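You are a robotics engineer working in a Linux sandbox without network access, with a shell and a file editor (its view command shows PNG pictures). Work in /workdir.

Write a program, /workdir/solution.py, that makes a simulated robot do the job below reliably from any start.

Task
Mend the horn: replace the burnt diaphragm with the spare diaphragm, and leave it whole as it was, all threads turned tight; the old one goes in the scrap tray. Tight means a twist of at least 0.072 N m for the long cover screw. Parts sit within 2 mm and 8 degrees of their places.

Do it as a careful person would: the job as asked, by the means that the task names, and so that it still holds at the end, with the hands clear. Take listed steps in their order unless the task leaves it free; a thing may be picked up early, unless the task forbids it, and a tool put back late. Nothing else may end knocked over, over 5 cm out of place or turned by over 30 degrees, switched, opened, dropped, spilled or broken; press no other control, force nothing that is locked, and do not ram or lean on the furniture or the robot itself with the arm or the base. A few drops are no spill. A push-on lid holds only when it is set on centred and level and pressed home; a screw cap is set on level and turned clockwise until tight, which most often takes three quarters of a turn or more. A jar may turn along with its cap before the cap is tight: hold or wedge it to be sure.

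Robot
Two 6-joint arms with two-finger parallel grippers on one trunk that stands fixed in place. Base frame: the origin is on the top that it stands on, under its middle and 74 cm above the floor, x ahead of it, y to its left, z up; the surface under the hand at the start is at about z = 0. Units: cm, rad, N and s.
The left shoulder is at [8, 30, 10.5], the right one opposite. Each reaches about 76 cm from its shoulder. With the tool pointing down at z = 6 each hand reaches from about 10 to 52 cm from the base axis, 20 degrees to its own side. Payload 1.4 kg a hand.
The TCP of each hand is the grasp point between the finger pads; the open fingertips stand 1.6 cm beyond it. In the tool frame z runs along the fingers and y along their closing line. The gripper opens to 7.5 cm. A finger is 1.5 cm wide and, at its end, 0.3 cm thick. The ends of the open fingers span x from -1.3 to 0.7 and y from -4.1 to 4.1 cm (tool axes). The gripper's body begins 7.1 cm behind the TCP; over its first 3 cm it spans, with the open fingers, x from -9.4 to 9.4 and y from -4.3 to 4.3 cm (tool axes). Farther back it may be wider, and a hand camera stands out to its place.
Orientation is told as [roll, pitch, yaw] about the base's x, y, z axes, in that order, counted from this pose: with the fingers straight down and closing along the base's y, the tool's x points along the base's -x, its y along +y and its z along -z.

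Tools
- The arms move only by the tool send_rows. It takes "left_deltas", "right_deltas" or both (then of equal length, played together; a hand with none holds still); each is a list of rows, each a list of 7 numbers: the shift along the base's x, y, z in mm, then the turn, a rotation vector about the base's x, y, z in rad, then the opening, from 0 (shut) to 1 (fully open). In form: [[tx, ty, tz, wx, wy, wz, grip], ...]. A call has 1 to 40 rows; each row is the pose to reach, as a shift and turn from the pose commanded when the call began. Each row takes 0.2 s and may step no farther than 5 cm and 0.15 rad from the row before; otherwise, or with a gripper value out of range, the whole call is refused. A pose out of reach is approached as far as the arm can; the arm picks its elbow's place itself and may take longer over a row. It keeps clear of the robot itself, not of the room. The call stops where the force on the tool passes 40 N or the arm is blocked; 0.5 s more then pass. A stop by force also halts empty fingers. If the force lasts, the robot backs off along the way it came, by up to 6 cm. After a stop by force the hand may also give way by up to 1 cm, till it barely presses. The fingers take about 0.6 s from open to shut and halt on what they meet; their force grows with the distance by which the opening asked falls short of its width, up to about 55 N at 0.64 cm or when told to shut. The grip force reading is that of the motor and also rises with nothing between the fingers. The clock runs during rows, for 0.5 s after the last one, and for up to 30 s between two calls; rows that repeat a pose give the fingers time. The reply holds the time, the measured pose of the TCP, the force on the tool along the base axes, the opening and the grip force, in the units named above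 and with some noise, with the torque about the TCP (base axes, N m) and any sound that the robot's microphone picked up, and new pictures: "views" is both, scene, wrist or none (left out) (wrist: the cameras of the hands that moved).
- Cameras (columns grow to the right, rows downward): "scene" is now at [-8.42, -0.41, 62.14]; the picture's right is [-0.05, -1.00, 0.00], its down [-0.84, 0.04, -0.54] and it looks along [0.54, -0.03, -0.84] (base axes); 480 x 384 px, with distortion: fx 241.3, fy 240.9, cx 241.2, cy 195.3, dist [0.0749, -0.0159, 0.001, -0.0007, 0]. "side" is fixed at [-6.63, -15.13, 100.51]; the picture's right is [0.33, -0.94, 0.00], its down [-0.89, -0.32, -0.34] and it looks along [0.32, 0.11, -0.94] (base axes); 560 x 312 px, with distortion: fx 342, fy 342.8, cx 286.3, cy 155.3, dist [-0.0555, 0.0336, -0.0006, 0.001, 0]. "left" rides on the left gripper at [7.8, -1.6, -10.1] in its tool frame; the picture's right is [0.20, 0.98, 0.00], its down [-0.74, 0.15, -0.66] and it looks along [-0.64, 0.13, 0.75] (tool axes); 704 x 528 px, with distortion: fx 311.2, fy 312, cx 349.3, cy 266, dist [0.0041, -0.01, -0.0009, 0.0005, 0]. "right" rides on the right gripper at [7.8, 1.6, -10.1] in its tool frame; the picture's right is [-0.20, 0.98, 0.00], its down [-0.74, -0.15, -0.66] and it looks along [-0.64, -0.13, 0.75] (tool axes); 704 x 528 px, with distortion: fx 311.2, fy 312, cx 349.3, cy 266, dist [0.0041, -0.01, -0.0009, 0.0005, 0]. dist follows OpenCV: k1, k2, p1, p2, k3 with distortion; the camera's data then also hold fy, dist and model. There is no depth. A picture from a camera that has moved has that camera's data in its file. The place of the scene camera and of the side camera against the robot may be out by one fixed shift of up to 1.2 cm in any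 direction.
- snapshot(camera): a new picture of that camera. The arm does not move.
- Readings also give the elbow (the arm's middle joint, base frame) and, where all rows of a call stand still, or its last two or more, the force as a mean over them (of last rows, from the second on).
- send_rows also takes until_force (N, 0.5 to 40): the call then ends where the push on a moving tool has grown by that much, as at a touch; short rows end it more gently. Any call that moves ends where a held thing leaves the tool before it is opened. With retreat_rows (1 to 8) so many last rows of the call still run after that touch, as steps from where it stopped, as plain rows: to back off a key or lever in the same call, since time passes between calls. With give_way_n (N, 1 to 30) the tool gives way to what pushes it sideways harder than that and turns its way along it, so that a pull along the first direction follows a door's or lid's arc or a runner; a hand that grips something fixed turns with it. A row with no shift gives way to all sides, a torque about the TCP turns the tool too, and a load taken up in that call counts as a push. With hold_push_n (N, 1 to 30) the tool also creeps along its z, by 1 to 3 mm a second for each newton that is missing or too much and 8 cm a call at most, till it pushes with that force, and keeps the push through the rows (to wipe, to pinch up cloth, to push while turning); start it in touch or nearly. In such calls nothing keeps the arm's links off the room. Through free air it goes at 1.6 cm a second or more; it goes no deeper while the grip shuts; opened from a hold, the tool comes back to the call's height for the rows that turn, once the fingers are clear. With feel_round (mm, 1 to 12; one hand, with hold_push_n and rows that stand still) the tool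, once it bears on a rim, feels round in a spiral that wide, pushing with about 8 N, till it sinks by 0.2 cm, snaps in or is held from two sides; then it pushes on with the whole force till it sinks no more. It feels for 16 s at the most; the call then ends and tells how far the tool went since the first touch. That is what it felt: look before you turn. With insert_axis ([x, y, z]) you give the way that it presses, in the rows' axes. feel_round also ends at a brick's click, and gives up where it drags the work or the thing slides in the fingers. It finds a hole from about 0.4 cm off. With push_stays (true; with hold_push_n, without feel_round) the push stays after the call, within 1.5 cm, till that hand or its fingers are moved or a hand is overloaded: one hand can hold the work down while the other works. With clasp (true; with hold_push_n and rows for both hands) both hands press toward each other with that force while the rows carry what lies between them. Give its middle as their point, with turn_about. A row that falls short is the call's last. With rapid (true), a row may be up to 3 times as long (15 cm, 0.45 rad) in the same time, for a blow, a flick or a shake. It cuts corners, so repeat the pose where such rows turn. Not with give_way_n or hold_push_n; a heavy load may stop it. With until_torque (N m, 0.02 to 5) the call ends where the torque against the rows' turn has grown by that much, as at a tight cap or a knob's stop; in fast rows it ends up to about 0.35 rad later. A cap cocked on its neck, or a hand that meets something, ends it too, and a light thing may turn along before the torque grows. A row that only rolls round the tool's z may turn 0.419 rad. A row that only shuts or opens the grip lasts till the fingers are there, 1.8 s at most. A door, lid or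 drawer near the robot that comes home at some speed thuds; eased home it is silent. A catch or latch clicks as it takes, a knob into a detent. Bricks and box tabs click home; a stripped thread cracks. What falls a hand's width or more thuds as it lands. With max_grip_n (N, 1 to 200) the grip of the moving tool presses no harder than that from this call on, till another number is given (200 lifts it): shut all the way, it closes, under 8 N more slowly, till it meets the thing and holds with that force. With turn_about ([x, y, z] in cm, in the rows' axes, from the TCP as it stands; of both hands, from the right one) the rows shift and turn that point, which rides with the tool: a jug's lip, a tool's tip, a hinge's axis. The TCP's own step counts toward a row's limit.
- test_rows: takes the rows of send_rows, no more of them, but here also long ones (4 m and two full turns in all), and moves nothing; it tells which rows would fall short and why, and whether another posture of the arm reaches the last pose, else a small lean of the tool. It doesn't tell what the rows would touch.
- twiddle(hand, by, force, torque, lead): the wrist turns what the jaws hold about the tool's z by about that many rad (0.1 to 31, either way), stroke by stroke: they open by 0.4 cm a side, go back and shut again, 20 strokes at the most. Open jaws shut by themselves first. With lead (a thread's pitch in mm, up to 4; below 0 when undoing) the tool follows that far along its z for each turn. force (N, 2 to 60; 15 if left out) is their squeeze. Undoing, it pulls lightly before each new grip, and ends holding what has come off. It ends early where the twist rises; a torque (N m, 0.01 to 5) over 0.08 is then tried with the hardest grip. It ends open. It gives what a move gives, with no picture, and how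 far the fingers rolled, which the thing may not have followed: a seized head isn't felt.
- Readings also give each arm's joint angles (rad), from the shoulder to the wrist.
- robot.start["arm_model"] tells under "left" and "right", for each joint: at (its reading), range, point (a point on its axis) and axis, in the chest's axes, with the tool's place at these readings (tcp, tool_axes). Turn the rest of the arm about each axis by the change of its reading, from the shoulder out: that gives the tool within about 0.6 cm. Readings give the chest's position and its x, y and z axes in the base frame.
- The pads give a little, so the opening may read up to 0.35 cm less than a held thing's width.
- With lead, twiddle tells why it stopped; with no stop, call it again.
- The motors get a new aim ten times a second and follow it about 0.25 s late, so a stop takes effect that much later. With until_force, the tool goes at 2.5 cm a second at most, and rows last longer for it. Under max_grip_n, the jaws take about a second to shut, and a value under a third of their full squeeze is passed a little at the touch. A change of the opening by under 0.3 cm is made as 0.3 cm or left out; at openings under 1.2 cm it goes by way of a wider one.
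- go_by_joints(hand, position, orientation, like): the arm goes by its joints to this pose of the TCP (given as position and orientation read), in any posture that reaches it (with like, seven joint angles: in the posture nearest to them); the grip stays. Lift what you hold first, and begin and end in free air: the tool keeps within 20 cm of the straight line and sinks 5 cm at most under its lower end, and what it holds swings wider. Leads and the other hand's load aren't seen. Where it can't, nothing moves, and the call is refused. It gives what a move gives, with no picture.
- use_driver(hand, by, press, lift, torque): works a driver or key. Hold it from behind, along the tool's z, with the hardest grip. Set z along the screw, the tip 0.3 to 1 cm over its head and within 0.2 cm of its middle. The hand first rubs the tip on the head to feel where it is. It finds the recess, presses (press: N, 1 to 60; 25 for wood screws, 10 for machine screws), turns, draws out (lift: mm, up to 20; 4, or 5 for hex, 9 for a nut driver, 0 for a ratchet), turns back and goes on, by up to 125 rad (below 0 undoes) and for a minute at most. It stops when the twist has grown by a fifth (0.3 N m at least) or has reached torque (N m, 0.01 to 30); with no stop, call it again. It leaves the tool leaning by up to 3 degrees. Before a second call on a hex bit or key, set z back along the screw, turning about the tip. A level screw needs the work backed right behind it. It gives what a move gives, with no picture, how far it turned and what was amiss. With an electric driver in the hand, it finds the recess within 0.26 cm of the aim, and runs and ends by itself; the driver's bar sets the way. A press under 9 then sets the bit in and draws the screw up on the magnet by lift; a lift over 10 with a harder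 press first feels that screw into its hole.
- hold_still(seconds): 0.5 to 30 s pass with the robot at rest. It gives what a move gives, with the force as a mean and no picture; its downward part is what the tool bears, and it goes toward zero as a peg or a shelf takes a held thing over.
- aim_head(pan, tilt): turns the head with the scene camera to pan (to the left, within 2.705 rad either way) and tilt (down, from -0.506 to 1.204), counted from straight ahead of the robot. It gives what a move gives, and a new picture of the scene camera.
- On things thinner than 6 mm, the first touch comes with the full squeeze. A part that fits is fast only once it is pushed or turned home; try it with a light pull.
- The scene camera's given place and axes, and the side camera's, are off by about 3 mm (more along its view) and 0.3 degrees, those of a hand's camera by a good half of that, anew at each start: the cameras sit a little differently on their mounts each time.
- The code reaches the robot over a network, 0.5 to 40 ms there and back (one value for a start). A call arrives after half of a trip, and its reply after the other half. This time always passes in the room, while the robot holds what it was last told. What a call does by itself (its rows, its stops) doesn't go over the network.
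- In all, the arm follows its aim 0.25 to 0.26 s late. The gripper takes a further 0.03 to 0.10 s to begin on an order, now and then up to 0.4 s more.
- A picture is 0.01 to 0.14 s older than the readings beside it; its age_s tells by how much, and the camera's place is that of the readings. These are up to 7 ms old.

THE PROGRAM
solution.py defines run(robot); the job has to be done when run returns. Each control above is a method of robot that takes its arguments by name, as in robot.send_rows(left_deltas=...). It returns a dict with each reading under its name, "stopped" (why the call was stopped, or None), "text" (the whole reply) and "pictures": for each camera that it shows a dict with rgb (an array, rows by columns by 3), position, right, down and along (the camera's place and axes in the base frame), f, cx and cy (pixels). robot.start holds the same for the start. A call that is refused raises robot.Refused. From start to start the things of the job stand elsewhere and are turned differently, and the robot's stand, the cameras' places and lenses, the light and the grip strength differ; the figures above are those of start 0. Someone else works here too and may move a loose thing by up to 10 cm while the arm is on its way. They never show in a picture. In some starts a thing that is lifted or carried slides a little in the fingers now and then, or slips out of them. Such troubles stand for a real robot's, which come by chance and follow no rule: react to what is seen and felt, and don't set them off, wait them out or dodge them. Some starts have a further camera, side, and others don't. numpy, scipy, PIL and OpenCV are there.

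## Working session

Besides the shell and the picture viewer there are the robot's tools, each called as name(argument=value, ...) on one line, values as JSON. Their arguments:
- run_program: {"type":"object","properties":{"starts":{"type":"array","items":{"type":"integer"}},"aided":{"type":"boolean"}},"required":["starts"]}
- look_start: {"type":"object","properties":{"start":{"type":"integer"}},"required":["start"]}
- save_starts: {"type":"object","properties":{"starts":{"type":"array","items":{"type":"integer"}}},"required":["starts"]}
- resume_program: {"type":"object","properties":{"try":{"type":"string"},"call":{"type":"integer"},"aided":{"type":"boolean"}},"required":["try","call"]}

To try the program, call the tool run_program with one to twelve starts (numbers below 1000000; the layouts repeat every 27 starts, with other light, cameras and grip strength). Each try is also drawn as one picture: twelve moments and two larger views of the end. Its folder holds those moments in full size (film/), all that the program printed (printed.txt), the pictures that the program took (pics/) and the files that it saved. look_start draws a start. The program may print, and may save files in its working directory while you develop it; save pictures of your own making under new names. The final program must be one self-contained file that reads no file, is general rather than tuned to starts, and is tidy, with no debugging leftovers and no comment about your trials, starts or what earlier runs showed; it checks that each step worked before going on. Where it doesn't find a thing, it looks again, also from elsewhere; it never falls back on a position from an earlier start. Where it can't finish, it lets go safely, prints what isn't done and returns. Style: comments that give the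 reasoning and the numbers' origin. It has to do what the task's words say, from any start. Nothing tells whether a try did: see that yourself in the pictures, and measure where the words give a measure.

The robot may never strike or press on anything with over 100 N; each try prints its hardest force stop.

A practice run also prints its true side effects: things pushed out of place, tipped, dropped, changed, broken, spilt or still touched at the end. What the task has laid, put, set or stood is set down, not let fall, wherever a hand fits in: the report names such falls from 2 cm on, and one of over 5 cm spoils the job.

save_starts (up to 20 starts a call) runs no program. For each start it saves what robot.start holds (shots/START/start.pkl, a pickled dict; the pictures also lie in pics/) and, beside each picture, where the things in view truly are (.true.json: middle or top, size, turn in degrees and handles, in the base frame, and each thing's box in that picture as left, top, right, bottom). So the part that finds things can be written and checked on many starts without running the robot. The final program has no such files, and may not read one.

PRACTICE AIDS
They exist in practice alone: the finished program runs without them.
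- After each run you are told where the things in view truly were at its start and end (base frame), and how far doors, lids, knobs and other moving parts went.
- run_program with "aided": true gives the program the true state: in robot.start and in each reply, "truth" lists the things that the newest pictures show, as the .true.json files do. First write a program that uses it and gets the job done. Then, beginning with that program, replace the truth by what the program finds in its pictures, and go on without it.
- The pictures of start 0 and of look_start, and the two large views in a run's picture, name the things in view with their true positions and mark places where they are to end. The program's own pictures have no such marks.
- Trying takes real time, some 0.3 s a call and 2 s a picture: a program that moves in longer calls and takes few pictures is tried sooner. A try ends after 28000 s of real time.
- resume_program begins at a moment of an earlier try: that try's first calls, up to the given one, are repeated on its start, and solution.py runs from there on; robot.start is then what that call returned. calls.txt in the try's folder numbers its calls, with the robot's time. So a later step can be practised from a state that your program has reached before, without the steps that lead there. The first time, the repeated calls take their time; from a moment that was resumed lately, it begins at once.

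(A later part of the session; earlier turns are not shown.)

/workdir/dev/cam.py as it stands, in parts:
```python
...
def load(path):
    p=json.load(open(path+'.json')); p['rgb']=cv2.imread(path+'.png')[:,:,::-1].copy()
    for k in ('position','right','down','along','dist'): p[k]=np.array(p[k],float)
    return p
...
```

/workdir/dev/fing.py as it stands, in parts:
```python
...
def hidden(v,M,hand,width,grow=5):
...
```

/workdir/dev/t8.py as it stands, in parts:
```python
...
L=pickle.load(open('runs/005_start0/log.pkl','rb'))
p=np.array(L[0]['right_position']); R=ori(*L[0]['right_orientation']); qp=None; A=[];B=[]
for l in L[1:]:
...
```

View /workdir/v/a.png

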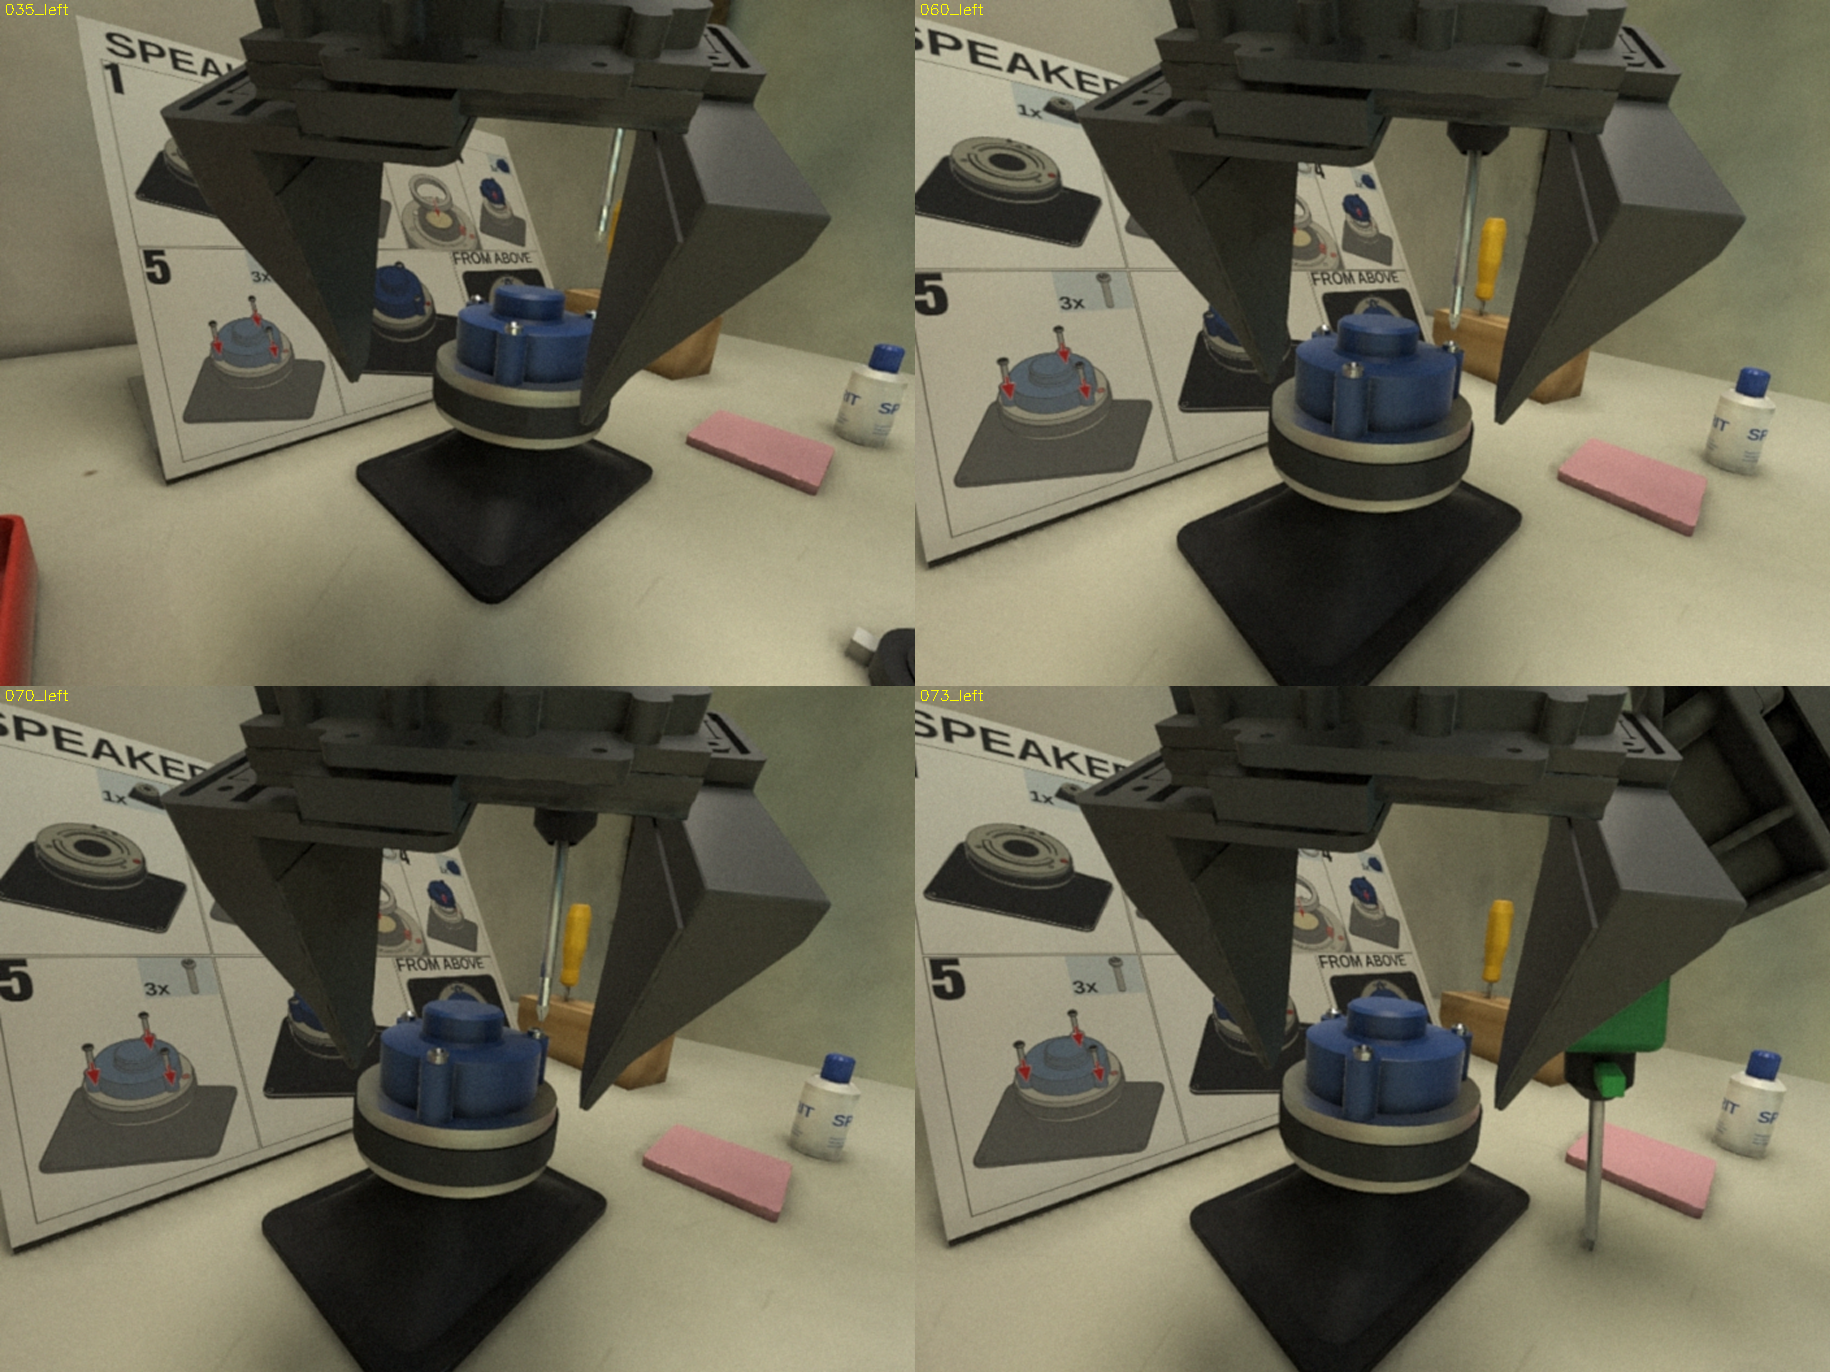

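View /workdir/v/b.png

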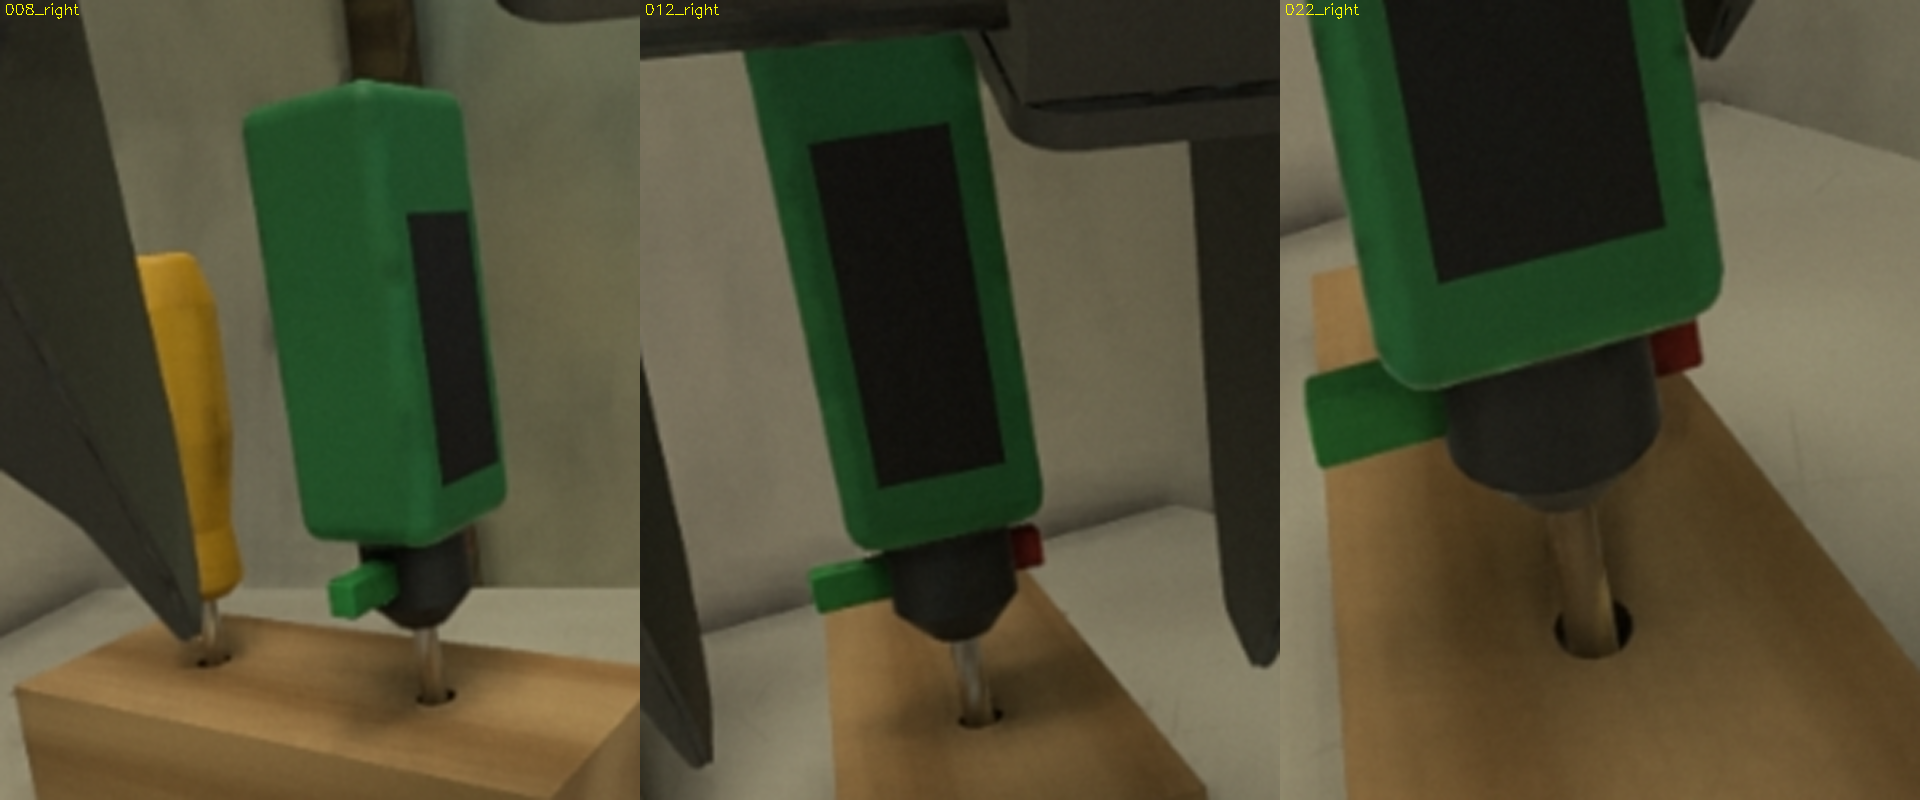

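```bash
mkdir -p /workdir/src && cd /workdir/src && cat > a_head.py <<'E'
import itertools

import cv2
import numpy as np


# ---------------------------------------------------------------- geometry
# Poses are 4 x 4 matrices; lengths are in cm and angles in rad throughout.

UP = np.array([0., 0., 1.])


def rot(w):
    return cv2.Rodrigues(np.array(w, float))[0]


def rotvec(R):
    sine = np.array([R[2, 1] - R[1, 2], R[0, 2] - R[2, 0], R[1, 0] - R[0, 1]]) / 2
    size = np.linalg.norm(sine)
    angle = np.arctan2(size, (np.trace(R) - 1) / 2)
    return sine * angle / max(size, 1e-12) if angle < 3 else cv2.Rodrigues(np.array(R))[0].ravel()


def frame(R=np.eye(3), p=(0, 0, 0)):
    T = np.eye(4)
    T[:3, :3], T[:3, 3] = R, p
    return T


def shift(x=0., y=0., z=0.):
    return frame(p=(x, y, z))


def upright(p, yaw=0.):
    return frame(rot(yaw * UP), p)


def inv(T):
    return frame(T[:3, :3].T, -T[:3, :3].T @ T[:3, 3])


def apply(T, points):
    return np.asarray(points, float) @ T[:3, :3].T + T[:3, 3]


def nudge(T, d):
    """T shifted by d[:3] and turned by d[3:], both in its own axes."""
    return T @ frame(rot(d[3:]), d[:3])


def gap(A, B):
    """The nudge that takes A to B."""
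    D = inv(A) @ B
    return np.r_[D[:3, 3], rotvec(D[:3, :3])]


def blend(A, B, share):
    return nudge(A, share * gap(A, B))


def yaw_of(T):
    return np.arctan2(T[1, 0], T[0, 0])


def wrap(angle):
    return (angle + np.pi) % (2 * np.pi) - np.pi


def hand_pose(p, heading, tilt):
    """TCP at p, closing line level, fingers leaning by tilt from straight down toward heading."""
    return frame(rot(heading * UP) @ rot([0, -tilt, 0]) @ np.diag([-1., 1., -1.]), p)
E
cat > b_vision.py <<'E'


# ---------------------------------------------------------------- pictures

class View:
    """One picture with its lens. Colours are kept as (brightness, blueness, redness)."""

    def __init__(self, picture):
        self.focal = np.array([picture['f'], picture.get('fy', picture['f'])])
        self.centre = np.array([picture['cx'], picture['cy']])
        self.dist = np.array(picture.get('dist', np.zeros(5)), float)
        u, _, vt = np.linalg.svd(np.array([picture[k] for k in ('right', 'down', 'along')], float).T)
        self.pose = frame(u @ vt, picture['position'])
        self.rgb = picture['rgb'].astype(np.float32)
        r, g, b = np.moveaxis(self.rgb, 2, 0)
        self.colour = cv2.GaussianBlur(np.dstack([.3 * r + .5 * g + .2 * b, b - (r + g) / 2, r - g]), (0, 0), .7)
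        self.hidden = np.zeros(r.shape, bool)

    def pixel(self, points):
        """Pixels of points in the camera's axes (OpenCV's lens model)."""
        a, b = np.moveaxis(points[..., :2] / np.maximum(points[..., 2:], .1), -1, 0)
        k1, k2, p1, p2, k3 = self.dist
        r2 = np.minimum(a * a + b * b, 3.)
        k = 1 + r2 * (k1 + r2 * (k2 + r2 * k3))
        return np.stack([a * k + 2 * p1 * a * b + p2 * (r2 + 2 * a * a),
                         b * k + p1 * (r2 + 2 * b * b) + 2 * p2 * a * b], -1) * self.focal + self.centre

    def ray(self, pixels):
        pixels = np.asarray(pixels, float)
        ray = np.concatenate([(pixels - self.centre) / self.focal, np.ones_like(pixels[..., :1])], -1)
        for _ in range(6):
            ray[..., :2] += (pixels - self.pixel(ray)) / self.focal
        return ray

    def shows(self, pixels, border=4):
        rows, columns = self.hidden.shape
        u, v = np.round(pixels).astype(int).T
        inside = (u >= border) & (v >= border) & (u < columns - border) & (v < rows - border)
        return inside & ~self.hidden[v.clip(0, rows - 1), u.clip(0, columns - 1)]

    def sample(self, pixels):
        pixels = pixels.astype(np.float32)
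        return cv2.remap(self.colour, pixels[..., 0], pixels[..., 1], cv2.INTER_LINEAR,
                         borderMode=cv2.BORDER_REPLICATE)


# Mean and spread of each material's (brightness, blueness, redness), read off the pictures.
MATERIALS = {
    'table': ((160, -30, 5), (40, 12, 6)), 'black': ((30, -2, 0), (12, 5, 4)),
    'steel': ((115, -15, 3), (40, 22, 6)), 'blue': ((55, 50, -22), (22, 14, 9)),
    'red': ((85, -45, 110), (30, 20, 25)), 'wood': ((135, -65, 40), (35, 15, 12)),
    'chrome': ((120, -8, 0), (60, 12, 6)), 'grey': ((55, -2, 0), (14, 6, 4)),
    'gold': ((95, -50, 12), (50, 20, 10)), 'white': ((165, -20, 3), (35, 12, 6)),
    'green': ((65, -15, -50), (22, 12, 14)), 'pink': ((150, -10, 55), (35, 12, 12))}
MEAN, SPREAD = np.array(list(MATERIALS.values()), float).transpose(1, 0, 2)


class Solid:
    """An upright box, or a cylinder (with a bore: a tube), from which the models are built.

    edges names those that show as sharp lines: top, bottom, sides, inner top, inner bottom (j).
    """

    def __init__(self, material, half, z, at=(0, 0), bore=0., corner=0., edges='tbs', step=.3):
        self.material = list(MATERIALS).index(material)
        self.round = np.isscalar(half)
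        self.half = np.ones(2) * half
        self.z, self.at = z, np.array(at, float)
        self.bore, self.corner, self.edges, self.step = bore, corner, edges, step

    def hit(self, eye, rays):
        """How far along each ray it is met; inf where it is missed."""
        def slab(k, low, high):
            a, b = (low - eye[k]) / rays[:, k], (high - eye[k]) / rays[:, k]
            return np.minimum(a, b), np.maximum(a, b)

        def tube(radius):
            o, d = eye[:2] - self.at, rays[:, :2]
            a, b = (d * d).sum(1), d @ o
            root = b * b - a * (o @ o - radius ** 2)
            half = np.sqrt(np.maximum(root, 0))
            return np.where(root > 0, (-b - half) / a, np.inf), np.where(root > 0, (half - b) / a, -np.inf)

        spans = [slab(2, *self.z)]
        if self.round:
            spans.append(tube(self.half[0]))
        else:
            spans += [slab(k, self.at[k] - self.half[k], self.at[k] + self.half[k]) for k in (0, 1)]
        enter, leave = np.max([s[0] for s in spans], 0), np.min([s[1] for s in spans], 0)
        if self.bore:
            a, b = tube(self.bore)
            enter = np.where((enter > a) & (enter < b), b, enter)
        return np.where((enter < leave) & (enter > 0), enter, np.inf)

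    def outline(self, eye):
        """Points along the edges as seen from eye, each with the edge's direction: rows of six."""
        def line(a, b):
            a, b = np.array(a, float), np.array(b, float)
            length = np.linalg.norm(b - a)
            shares = np.linspace(0, 1, int(length / self.step) + 3)[1:-1, None]
            return np.c_[a + shares * (b - a), 0 * shares + (b - a) / length]

        def circle(radius, z):
            a = np.linspace(0, 2 * np.pi, max(16, int(2 * np.pi * radius / self.step)), endpoint=False)
            return np.c_[radius * np.cos(a), radius * np.sin(a), 0 * a + z, -np.sin(a), np.cos(a), 0 * a]

        (x, y), (low, high), c = self.half, self.z, self.corner
        parts, uprights = [np.zeros((0, 6))], []
        for outer, inner, z in (('t', 'i', high), ('b', 'j', low)):
            if inner in self.edges:
                parts.append(circle(self.bore, z))
            if outer in self.edges and self.round:
                parts.append(circle(x, z))
            elif outer in self.edges:
                parts += [line((c - x, s * y, z), (x - c, s * y, z)) for s in (1, -1)]
                parts += [line((s * x, c - y, z), (s * x, y - c, z)) for s in (1, -1)]
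        # A cylinder, and a box with rounded corners, show the lines where the view grazes them.
        centres = [np.zeros(2)] if self.round else [(self.half - c) * s for s in itertools.product((1, -1), repeat=2)]
        radius = x if self.round else c
        for centre in centres if 's' in self.edges else []:
            away = eye[:2] - self.at - centre
            swing = np.arccos(min(1, radius / np.linalg.norm(away)))
            for a in np.arctan2(away[1], away[0]) + np.array([swing, -swing] if radius else [0]):
                out = np.array([np.cos(a), np.sin(a)])
                if not radius or (out * centre >= 0).all():
                    uprights.append(centre + radius * out)
        parts += [line((*p, low), (*p, high)) for p in uprights]
        return np.vstack(parts) + np.r_[self.at, np.zeros(4)]

    def distance(self, points):
        out = np.abs(points[:, :2] - self.at)
        flat = np.linalg.norm(out, axis=1)[:, None] - self.half[0] if self.round else out - self.half
        beyond = np.c_[flat, np.maximum(self.z[0] - points[:, 2], points[:, 2] - self.z[1])]
        return np.linalg.norm(np.maximum(beyond, 0), axis=1) + np.minimum(beyond.max(1), 0)


def cast(scene, rays):
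    """Depth and material of the first solid on each ray; scene lists (solids, their pose in the camera)."""
    depth, material = np.full(len(rays), np.inf), np.zeros(len(rays), int)
    for solids, T in scene:
        eye, turned = inv(T)[:3, 3], rays @ T[:3, :3] + 1e-9
        for solid in solids:
            reach = solid.hit(eye, turned)
            material[reach < depth] = solid.material
            depth = np.minimum(depth, reach)
    return depth, material


class Edges:
    """The points of a model's outline that are in sight and have a change of colour across them."""

    def __init__(self, view, solids, T, others=()):
        rows = np.vstack([s.outline(inv(T)[:3, 3]) for s in solids])
        seen = apply(T, rows[:, :3])
        rows = rows[(seen[:, 2] > 2) & view.shows(view.pixel(seen))]
        seen = apply(T, rows[:, :3])
        pixels = view.pixel(seen)
        along = view.pixel(apply(T, rows[:, :3] + .01 * rows[:, 3:])) - pixels
        normals = np.c_[-along[:, 1], along[:, 0]] / (np.linalg.norm(along, axis=1, keepdims=True) + 1e-9)
        # Rays 0.4 and 2 px to either side tell whether the edge is hidden, and what lies beside it.
        rays, across = seen / seen[:, 2:], np.c_[normals / view.focal, np.zeros(len(rows))]
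        depth, material = cast([(solids, T), *others], np.vstack([rays + k * across for k in (.4, -.4, 2, -2)]))
        depth, material = depth.reshape(4, -1)[:2], material.reshape(4, -1)
        keep = (depth.max(0) > seen[:, 2] - .15) & (depth.min(0) > seen[:, 2] - .6)
        keep &= (material[0] == material[2]) & (material[1] == material[3])
        step = MEAN[material[0]] - MEAN[material[1]]
        weights = step / (SPREAD[material[0]] ** 2 + SPREAD[material[1]] ** 2)
        contrast = (weights * step).sum(1)
        keep &= contrast > 2
        self.points, self.pixels, self.normals = rows[keep, :3], pixels[keep], normals[keep]
        self.weights = weights[keep] / contrast[keep, None]     # the expected step scores 1


def match(view, pixels, normals, weights, reach):
    """For each point the nearby picture edge along its normal, and how much it is trusted (0 to 1)."""
    offsets = np.arange(-reach, reach + .01, .5)
    across, along = normals[:, None], np.c_[normals[:, 1], -normals[:, 0]][:, None]
    at = pixels[:, None] + offsets[:, None] * across
    step = sum(view.sample(at + k * along + 1.2 * across) - view.sample(at + k * along - 1.2 * across)
               for k in (-1.5, 0, 1.5)) / 3
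    strength = (step * weights[:, None]).sum(2)
    before, here, after = strength[:, :-2], strength[:, 1:-1], strength[:, 2:]
    score = np.where((here >= before) & (here > after),
                     np.minimum(here, .6) * (1 - .5 * (offsets[1:-1] / reach) ** 2), -1)
    best = np.arange(len(pixels)), score.argmax(1)
    bend = np.minimum(before[best] - 2 * here[best] + after[best], -1e-6)
    offset = offsets[1:-1][best[1]] + .25 * (before[best] - after[best]) / bend
    trust = np.where(score[best] > 0, np.clip((here[best] - .1) / .3, 0, 1), 0)
    return pixels + np.where(trust > 0, offset, 0)[:, None] * normals, trust


def best_shift(view, edges, reach):
    """The shift in the picture, of up to reach pixels, at which the whole outline fits best."""
    smooth = cv2.GaussianBlur(view.colour, (0, 0), 1.8)
    slopes = [cv2.Sobel(smooth, -1, dx, 1 - dx) * .6 * ~view.hidden[..., None] for dx in (1, 0)]
    gx, gy = [np.pad(g, ((reach, reach), (reach, reach), (0, 0))) for g in slopes]
    some = slice(None, None, max(1, len(edges.pixels) // 200))
    score = 0
    for (u, v), (nx, ny), w in zip(np.round(edges.pixels[some]).astype(int), edges.normals[some], edges.weights[some]):
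        window = np.s_[v:v + 2 * reach + 1:2, u:u + 2 * reach + 1:2]
        score = score + np.clip((gx[window] * nx + gy[window] * ny) @ w, -.15, .45)
    row, column = np.unravel_index(score.argmax(), score.shape)
    return np.array([2. * column - reach, 2. * row - reach])


def pixel_slopes(view, T, points, normals):
    """How far each point moves along its normal in the picture for each of the six nudges of T."""
    seen = apply(T, points)
    base = view.pixel(seen)
    g = np.stack([((view.pixel(seen + 1e-3 * axis) - base) * normals).sum(1) * 1e3 for axis in T[:3, :3].T], 1)
    return base, np.c_[g, np.cross(points, g)]


class Fit:
    """The pose of a model in the camera that puts its outline on the picture's edges.

    guess and doubt (its covariance) are what is known beforehand. share is the part of the outline
    that ends within a pixel of an edge, count the number of such points.
    """
    # Neighbouring points err alike, so each counts as a measurement good to 0.8 px only.
    NOISE = .8

    def __init__(self, view, solids, guess, doubt, others=(), start=None):
        self.pose, self.doubt, self.share, self.count = guess if start is None else start, doubt, 0., 0
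        known = np.linalg.inv(doubt)
        edges = Edges(view, solids, self.pose, others)
        if len(edges.points) < 12:
            return
        _, J = pixel_slopes(view, self.pose, edges.points, edges.normals)
        unsure = 3 * np.sqrt(((J @ doubt) * J).sum(1).max())
        if unsure > 9 and start is None:
            wanted = edges.normals @ best_shift(view, edges, int(min(unsure, 70)))
            self.pose = nudge(guess, np.linalg.solve(J.T @ J / 50 + known, J.T @ wanted / 50))
        for reach in (9, 7, 5, 4, 3, 2.5, 2.5)[0 if unsure > 5 else 2:]:
            edges = Edges(view, solids, self.pose, others)
            if len(edges.points) < 12:
                return
            aims, trust = match(view, edges.pixels, edges.normals, edges.weights, reach)
            for _ in range(3):
                pixels, J = pixel_slopes(view, self.pose, edges.points, edges.normals)
                miss = ((aims - pixels) * edges.normals).sum(1)
                weight = trust / (1 + (4 * miss / reach) ** 2) ** 2 / (self.NOISE * reach / 2.5) ** 2
                info = J.T @ (J * weight[:, None]) + known
                self.pose = nudge(self.pose, np.linalg.solve(
                    info, J.T @ (weight * miss) + known @ gap(self.pose, guess)))
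        self.good, self.points = (trust > .3) & (abs(miss) < 1), edges.points
        self.doubt, self.share, self.count = np.linalg.inv(info), self.good.mean(), int(self.good.sum())


# The two fingers as a hand camera sees them: corners in the right tool's axes, y counted from the
# finger's inner face (measured from the pictures). The left hand is the mirror image.
FINGER_OUTLINES = (
    np.array([[-4.93, -.22, -3.15], [-.7, -.01, 1.66], [.49, -.06, 1.87], [.64, -.28, 1.74],
              [.65, -.75, -1.02], [.57, -2.36, -4.7], [.42, -2.49, -6.74]]),
    np.array([[.58, 2.5, -6.1], [.61, 2.5, -5.22], [.63, .74, -1.02], [.63, .26, 1.78],
              [.39, .02, 2.05], [-1.08, -.04, 1.14], [-6.37, .3, -4.77]]))


def finger_outlines(mirror, width):
    return [(outline + [0, side * width / 2, 0]) * [1, mirror, 1] for side, outline in zip((-1, 1), FINGER_OUTLINES)]


def hide_gripper(view, mount, mirror, width):
    """Mark the part of a hand camera's picture that the gripper itself covers."""
    w = width / 2
    first, second = finger_outlines(mirror, width)
    slide = np.array([[.5, -2.5 - w, -6.7], [.6, 3.7 - w, -6.2], [-2, 3.7 - w, -6.2], [.6, 3.7 - w, -7.6],
                      [.5, -2.5 - w, -7.2]]) * [1, mirror, 1]
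    root = np.array([[.6, 2.5 + w, -6.1], [-6, 3.2 + w, -5.5], [-8, 3.2 + w, -7.2], [-8, w, -7.2],
                     [.6, w, -6.1]]) * [1, mirror, 1]
    body = np.array([[x, y, z] for x, z in ((.7, -7.4), (-8, -7), (2, -12)) for y in (4.4, -4.4)])
    mask = np.zeros(view.hidden.shape, np.uint8)
    for corners in (first, second, slide, body, np.vstack([first[[0, 5, 6]], slide[:1]]),
                    np.vstack([second[[0, 6]], root])):
        pixels = view.pixel(apply(inv(mount), corners)).round().astype(np.int32)
        cv2.fillPoly(mask, [pixels if corners is first or corners is second else cv2.convexHull(pixels)], 1)
    mask[470:, 150:560] = 1
    view.hidden = cv2.dilate(mask, cv2.getStructuringElement(cv2.MORPH_ELLIPSE, (11, 11))) > 0


def fit_mount(view, given, mirror, width):
    """Where the camera really sits in the tool's axes: a millimetre or two from the given place."""
    points, directions = [], []
    for outline in finger_outlines(mirror, width):
        for a, b in zip(outline, outline[1:]):
            length = np.linalg.norm(b - a)
            for share in np.linspace(0, 1, max(2, int(length / .15)) + 2)[1:-1]:
                if (a + share * (b - a))[0] > -3:
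                    points.append(apply(inv(given), a + share * (b - a)))
                    directions.append(given[:3, :3].T @ (b - a) / length)
    points, directions = np.array(points), np.array(directions)
    T, known = np.eye(4), np.diag(np.r_[[.2] * 3, [.004] * 3] ** -2)
    for reach in (10, 8, 6, 4, 3, 2.5, 2.5):
        pixels = view.pixel(apply(T, points))
        along = view.pixel(apply(T, points + .01 * directions)) - pixels
        normals = mirror * np.c_[-along[:, 1], along[:, 0]] / np.linalg.norm(along, axis=1, keepdims=True)
        aims, trust = match(view, pixels, normals, np.tile([1 / 90, 0, 0], (len(points), 1)), reach)
        for _ in range(3):
            pixels, J = pixel_slopes(view, T, points, normals)
            miss = ((aims - pixels) * normals).sum(1)
            weight = trust / (1 + (4 * miss / reach) ** 2) ** 2 / (reach / 2.5) ** 2
            T = nudge(T, np.linalg.solve(J.T @ (J * weight[:, None]) + known,
                                         J.T @ (weight * miss) + known @ gap(T, np.eye(4))))
    return given @ inv(T)
E
cat > c_arm.py <<'E'


# ---------------------------------------------------------------- what is known of the arms and things

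class GiveUp(Exception):
    """A step that can't be finished."""


class Belief:
    """One Kalman filter over the errors of both arms' readings and the poses of the things."""

    def __init__(self):
        self.members, self.cov = [], np.zeros((0, 0))

    def join(self, member, spread):
        """Take in a member with independent errors of that spread; gives its place in the filter."""
        place = slice(len(self.cov), len(self.cov) + len(spread))
        self.cov = np.pad(self.cov, (0, len(spread)))
        self.members.append(member)
        self.loosen(place, spread)
        return place

    def loosen(self, place, spread):
        self.cov[place, place] += np.diag(np.square(spread))

    def update(self, G, doubt, step, doubt_after):
        """Take in a fit that moved the six numbers G @ errors by step and narrowed their doubt."""
        gain = self.cov @ G.T @ np.linalg.inv(doubt)
        self.cov -= gain @ (doubt - doubt_after) @ gain.T
        self.cov = (self.cov + self.cov.T) / 2
        change = gain @ step
        for member in self.members:
            member.correct(change[member.place])


def carried(A, B):
    """The matrix that turns a nudge of pose A into that of a pose B which rides on it."""
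    D = inv(B) @ A
    R = D[:3, :3]
    return np.block([[R, np.cross(D[:3, 3], R.T).T], [np.zeros((3, 3)), R]])


class Thing:
    """A thing with its model. It stands in the room, or rides on a holder: a hand or another thing."""

    def __init__(self, belief, name, solids):
        self.belief, self.name, self.solids = belief, name, solids
        self.holder, self.local = None, None
        self.place = belief.join(self, np.zeros(6))

    @property
    def pose(self):
        return self.local if self.holder is None else self.holder.pose @ self.local

    def correct(self, change):
        if self.local is not None:
            self.local = nudge(self.local, change)

    def slopes(self):
        """The nudge of its pose for each error in the filter."""
        G = np.zeros((6, len(self.belief.cov)))
        G[:, self.place] = np.eye(6)
        return G if self.holder is None else G + carried(self.holder.pose, self.pose) @ self.holder.slopes()

    def put(self, pose, spread, holder=None):
        """Forget what was known: it is at pose, within spread of where its holder has it."""
        self.holder, self.local = holder, pose if holder is None else inv(holder.pose) @ pose
        self.belief.cov[self.place], self.belief.cov[:, self.place] = 0, 0
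        self.loosen(spread)

    def hand_to(self, holder):
        """From now on it rides on holder (None: it stands), from where it is believed to be."""
        pose, G = self.pose, self.slopes()
        if holder is not None:
            G = G - carried(holder.pose, pose) @ holder.slopes()
        F = np.eye(len(self.belief.cov))
        F[self.place] = G
        self.belief.cov = F @ self.belief.cov @ F.T
        self.holder, self.local = holder, pose if holder is None else inv(holder.pose) @ pose

    def loosen(self, spread):
        self.belief.loosen(self.place, spread)


# ---------------------------------------------------------------- the arms

class Arm:
    """One arm: where its hand truly is, and how to get it to a pose in spite of its soft joints."""

    # A joint moves only once its aim leads it by about this much (measured in small steps).
    PLAY = np.array([4, 11, 11, 7, 4, 5]) * 1e-3
    # Stiffness in N cm / rad, from how far each joint gives under the driver's weight.
    STIFFNESS = np.array([80, 80, 80, 40, 10, 10]) * 100.
    COUNT = np.radians(.1)      # the step of the joint readings

    def __init__(self, robot, belief, side):
        self.robot, self.belief, self.side = robot, belief, side
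        self.mirror = 1 if side == 'right' else -1
        model = robot.start['arm_model'][side]
        chest = frame(np.array(robot.start['chest axes']).T, robot.start['chest position'])
        self.joints = [k for k, axis in enumerate(model['axis']) if any(axis)]
        self.zero, self.limits, points, axes = (np.array(model[k], float)[self.joints]
                                                for k in ('at', 'range', 'point', 'axis'))
        self.points = apply(chest, points)
        self.axes = axes @ chest[:3, :3].T / np.linalg.norm(axes, axis=1, keepdims=True)
        u, _, vt = np.linalg.svd(np.array(model['tool_axes'], float).T)
        self.home = chest @ frame(u @ vt, model['tcp'])
        # Each joint truly stands at its reading + an offset + a share of its travel + a give under load.
        self.errors = np.zeros(18)
        self.place = belief.join(self, np.r_[[.015, .025, .025, .045, .045, .045], [.02] * 6, [5e-5] * 6])
        self.forces = {}        # name: (point in the tool's axes, force of the hand on it in the base's axes)
        self.q = self.zero
        self.read(robot.start)
        self.opening, self.trim = min(1., self.width / 7.5), np.zeros(6)
        self.aim = self.q.copy()
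        view = View(robot.start['pictures'][side])
        self.mount = fit_mount(view, inv(self.chain(self.q)[0]) @ view.pose, self.mirror, self.width)

    def read(self, reply):
        q = np.array(reply[self.side + '_joint angles'])[self.joints]
        q = np.round(q / self.COUNT) * self.COUNT if False else q
        # What the error model leaves out grows with the way travelled.
        self.belief.loosen(self.place, np.r_[.004 * np.sqrt(abs(q - self.q)), np.zeros(12)])
        self.q, self.width, self.reply = q, reply[self.side + '_gripper_width'], reply

    def correct(self, change):
        self.errors += change

    def chain(self, q):
        """The tool's pose at joint angles q, and its nudge for each joint's turn."""
        T, points, axes = np.eye(4), [], []
        for point, axis, turn in zip(self.points, self.axes, q - self.zero):
            points.append(apply(T, point))
            axes.append(T[:3, :3] @ axis)
            R = rot(axis * turn)
            T = T @ frame(R, point - R @ point)
        T = T @ self.home
        return T, np.vstack([(np.cross(axes, T[:3, 3] - points) @ T[:3, :3]).T, (axes @ T[:3, :3]).T])

    def torques(self, q):
        if not self.forces:
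            return np.zeros(6)
        T, J = self.chain(q)
        local = [(point, T[:3, :3].T @ force) for point, force in self.forces.values()]
        return J.T @ sum(np.r_[force, np.cross(point, force)] for point, force in local)

    def terms(self, q):
        return np.array([np.ones(6), q - self.zero, self.torques(q)])

    def truly(self, q):
        return self.chain(q + (self.errors.reshape(3, 6) * self.terms(q)).sum(0))

    @property
    def pose(self):
        return self.truly(self.q)[0]

    def slopes(self):
        G = np.zeros((6, len(self.belief.cov)))
        J = self.truly(self.q)[1]
        G[:, self.place] = np.hstack([J * term for term in self.terms(self.q)])
        return G

    def solve(self, goal, q=None):
        """The readings at which the hand truly is at goal, or None if it is out of reach."""
        q = self.q if q is None else q
        weight = np.r_[1, 1, 1, 20, 20, 20]
        for _ in range(30):
            T, J = self.truly(q)
            miss, J = gap(T, goal) * weight, J * weight[:, None]
            if np.linalg.norm(miss) < .003:
                return q
            step = np.linalg.solve(J.T @ J + .05 * np.eye(6), J.T @ miss)
            # 0.05 rad short of the limits leaves room for the aim to lead the joint.
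            q = np.clip(q + step / max(1, abs(step).max() / .5), self.limits[:, 0] + .05, self.limits[:, 1] - .05)
        return None

    def strain(self, q):
        return self.torques(q) / self.STIFFNESS

    def send(self, aims, free=True, **options):
        """Play rows through these joint aims, then learn from where the joints have come to rest."""
        for first in range(0, len(aims), 40):
            base, before, rows = self.chain(self.aim)[0], self.q, []
            for aim in aims[first:first + 40]:
                T = self.chain(aim)[0]
                rows.append([*(10 * (T[:3, 3] - base[:3, 3])), *rotvec(T[:3, :3] @ base[:3, :3].T), self.opening])
            self.read(self.robot.send_rows(**{self.side + '_deltas': np.array(rows).tolist()}, **options))
            self.aim = aim
            if self.reply['stopped']:
                return self.lose_aim()
        if free:
            # A joint that moved trails its aim by the play, one that stuck by no more than that.
            moved, lead = self.q - before, self.lead()
            self.trim += lead - np.where(abs(moved) > 1.5 * self.COUNT, np.sign(moved) * self.PLAY,
                                         np.clip(lead, -self.PLAY, self.PLAY))
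        return True

    def lose_aim(self):
        self.aim = self.q + self.trim + self.strain(self.q)
        return False

    def lead(self):
        return self.aim - self.q - self.trim - self.strain(self.q)

    def aims_along(self, route):
        """Joint aims that lead the joints through route, each ahead by the play in its direction."""
        aims, lead, last = [], np.clip(self.lead(), -self.PLAY, self.PLAY), self.q
        for q in route:
            moves = abs(q - last) > self.COUNT / 2
            lead, last = np.where(moves, np.sign(q - last) * self.PLAY, lead), np.where(moves, q, last)
            aims.append(last + lead + self.trim + self.strain(q))
        return aims

    def route(self, goals, pace=2.5):
        """Joint angles along straight lines through goals, pace cm apart; None if out of reach."""
        route, q, here = [], self.q, self.pose
        for goal in goals:
            way = gap(here, goal)
            rows = int(max(np.linalg.norm(way[:3]) / pace, np.linalg.norm(way[3:]) / (.04 * pace))) + 1
            for k in range(1, rows + 1):
                q = self.solve(blend(here, goal, k / rows), q)
                if q is None:
                    return None
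                route.append(q)
            here = goal
        return route

    def go(self, *goals, pace=2.5, free=True):
        route = self.route(goals, pace)
        if route is None:
            raise GiveUp(f'the {self.side} hand can not reach {goals[-1][:3, 3].round(1)}')
        return self.send(self.aims_along(route), free)

    def settle(self, goal, point=(0, 0, 0), within=(.07, .07, .12), turn=.012, tries=12):
        """Correct till a point (tool axes) is within those bounds (base axes) of its place at goal.

        Each joint that is moved lands a reading step or two off, and more if it has to turn back,
        so of all sets of joints the one is moved that promises the smallest miss.
        """
        scale = 1 / np.r_[within, [turn] * 3]
        for attempt in range(tries + 1):
            T, J = self.truly(self.q)
            turned = np.kron(np.eye(2), T[:3, :3]) * scale[:, None]
            J = turned @ carried(T, T @ shift(*point)) @ J
            miss = turned @ gap(T @ shift(*point), goal @ shift(*point))
            if abs(miss).max() < 1 or attempt == tries:
                return abs(miss).max() < 1
            lead, options = self.lead(), []
            for chosen in list(itertools.product((0, 1), repeat=6))[1:]:
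                A = J * chosen
                step = np.linalg.solve(A.T @ A + np.eye(6) / .03 ** 2, A.T @ miss)
                slack = abs(np.sign(step) * self.PLAY - lead)
                scatter = (A ** 2).sum(0) @ (.5 * self.COUNT + .06 * slack) ** 2
                options.append((np.sum((miss - A @ step) ** 2) + scatter, chosen, step))
            _, chosen, step = min(options)
            self.send([self.aim + chosen * (.85 * step + np.sign(step) * self.PLAY - lead)])

    def shake(self):
        """A dying wiggle that leaves every joint in the middle of its play."""
        aim = self.aim - np.clip(self.lead(), -self.PLAY, self.PLAY)
        self.send([aim + self.PLAY * k * (-1) ** round(8 * k) for k in np.arange(2, -.01, -.125)], free=False)
        self.trim += self.lead()

    def grip(self, width, **options):
        self.opening = float(np.clip(width / 7.5, 0, 1))
        self.send([self.aim] * 3, free=False, **options)

    def view(self):
        view = View(self.robot.snapshot(camera=self.side)['pictures'][self.side])
        hide_gripper(view, self.mount, self.mirror, self.width)
        view.pose = self.pose @ self.mount
        return view
E
cd /workdir && python3 - <<'E'
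import pickle,numpy as np,glob
Q=[]
for r in ('004_start0','005_start0'):
    for l in pickle.load(open(f'runs/{r}/log.pkl','rb')): Q.append(l['right_joint angles'])
Q=np.array(Q)
for j in (0,1,3,4,5,6):
    best=max((abs(np.exp(2j*np.pi*np.unique(Q[:,j])/s).mean()),s,np.angle(np.exp(2j*np.pi*np.unique(Q[:,j])/s).mean())) for s in np.arange(1.2e-3,2.6e-3,1e-7)); print(j,best)
E
```

```text
0 (np.float64(0.5995316569789613), np.float64(0.002340600000000646), np.float64(0.8160431938940024))
1 (np.float64(0.5595210767316943), np.float64(0.002342200000000647), np.float64(-0.1573794586432122))
3 (np.float64(0.5703504234554716), np.float64(0.002341800000000647), np.float64(-0.26448895667585853))
4 (np.float64(0.5582363248943841), np.float64(0.0023414000000006466), np.float64(0.19782684487431812))
5 (np.float64(0.5650466674318987), np.float64(0.002326200000000638), np.float64(2.6735464979754995))
6 (np.float64(0.5904133309887776), np.float64(0.0023419000000006467), np.float64(0.13936802713377647))
```

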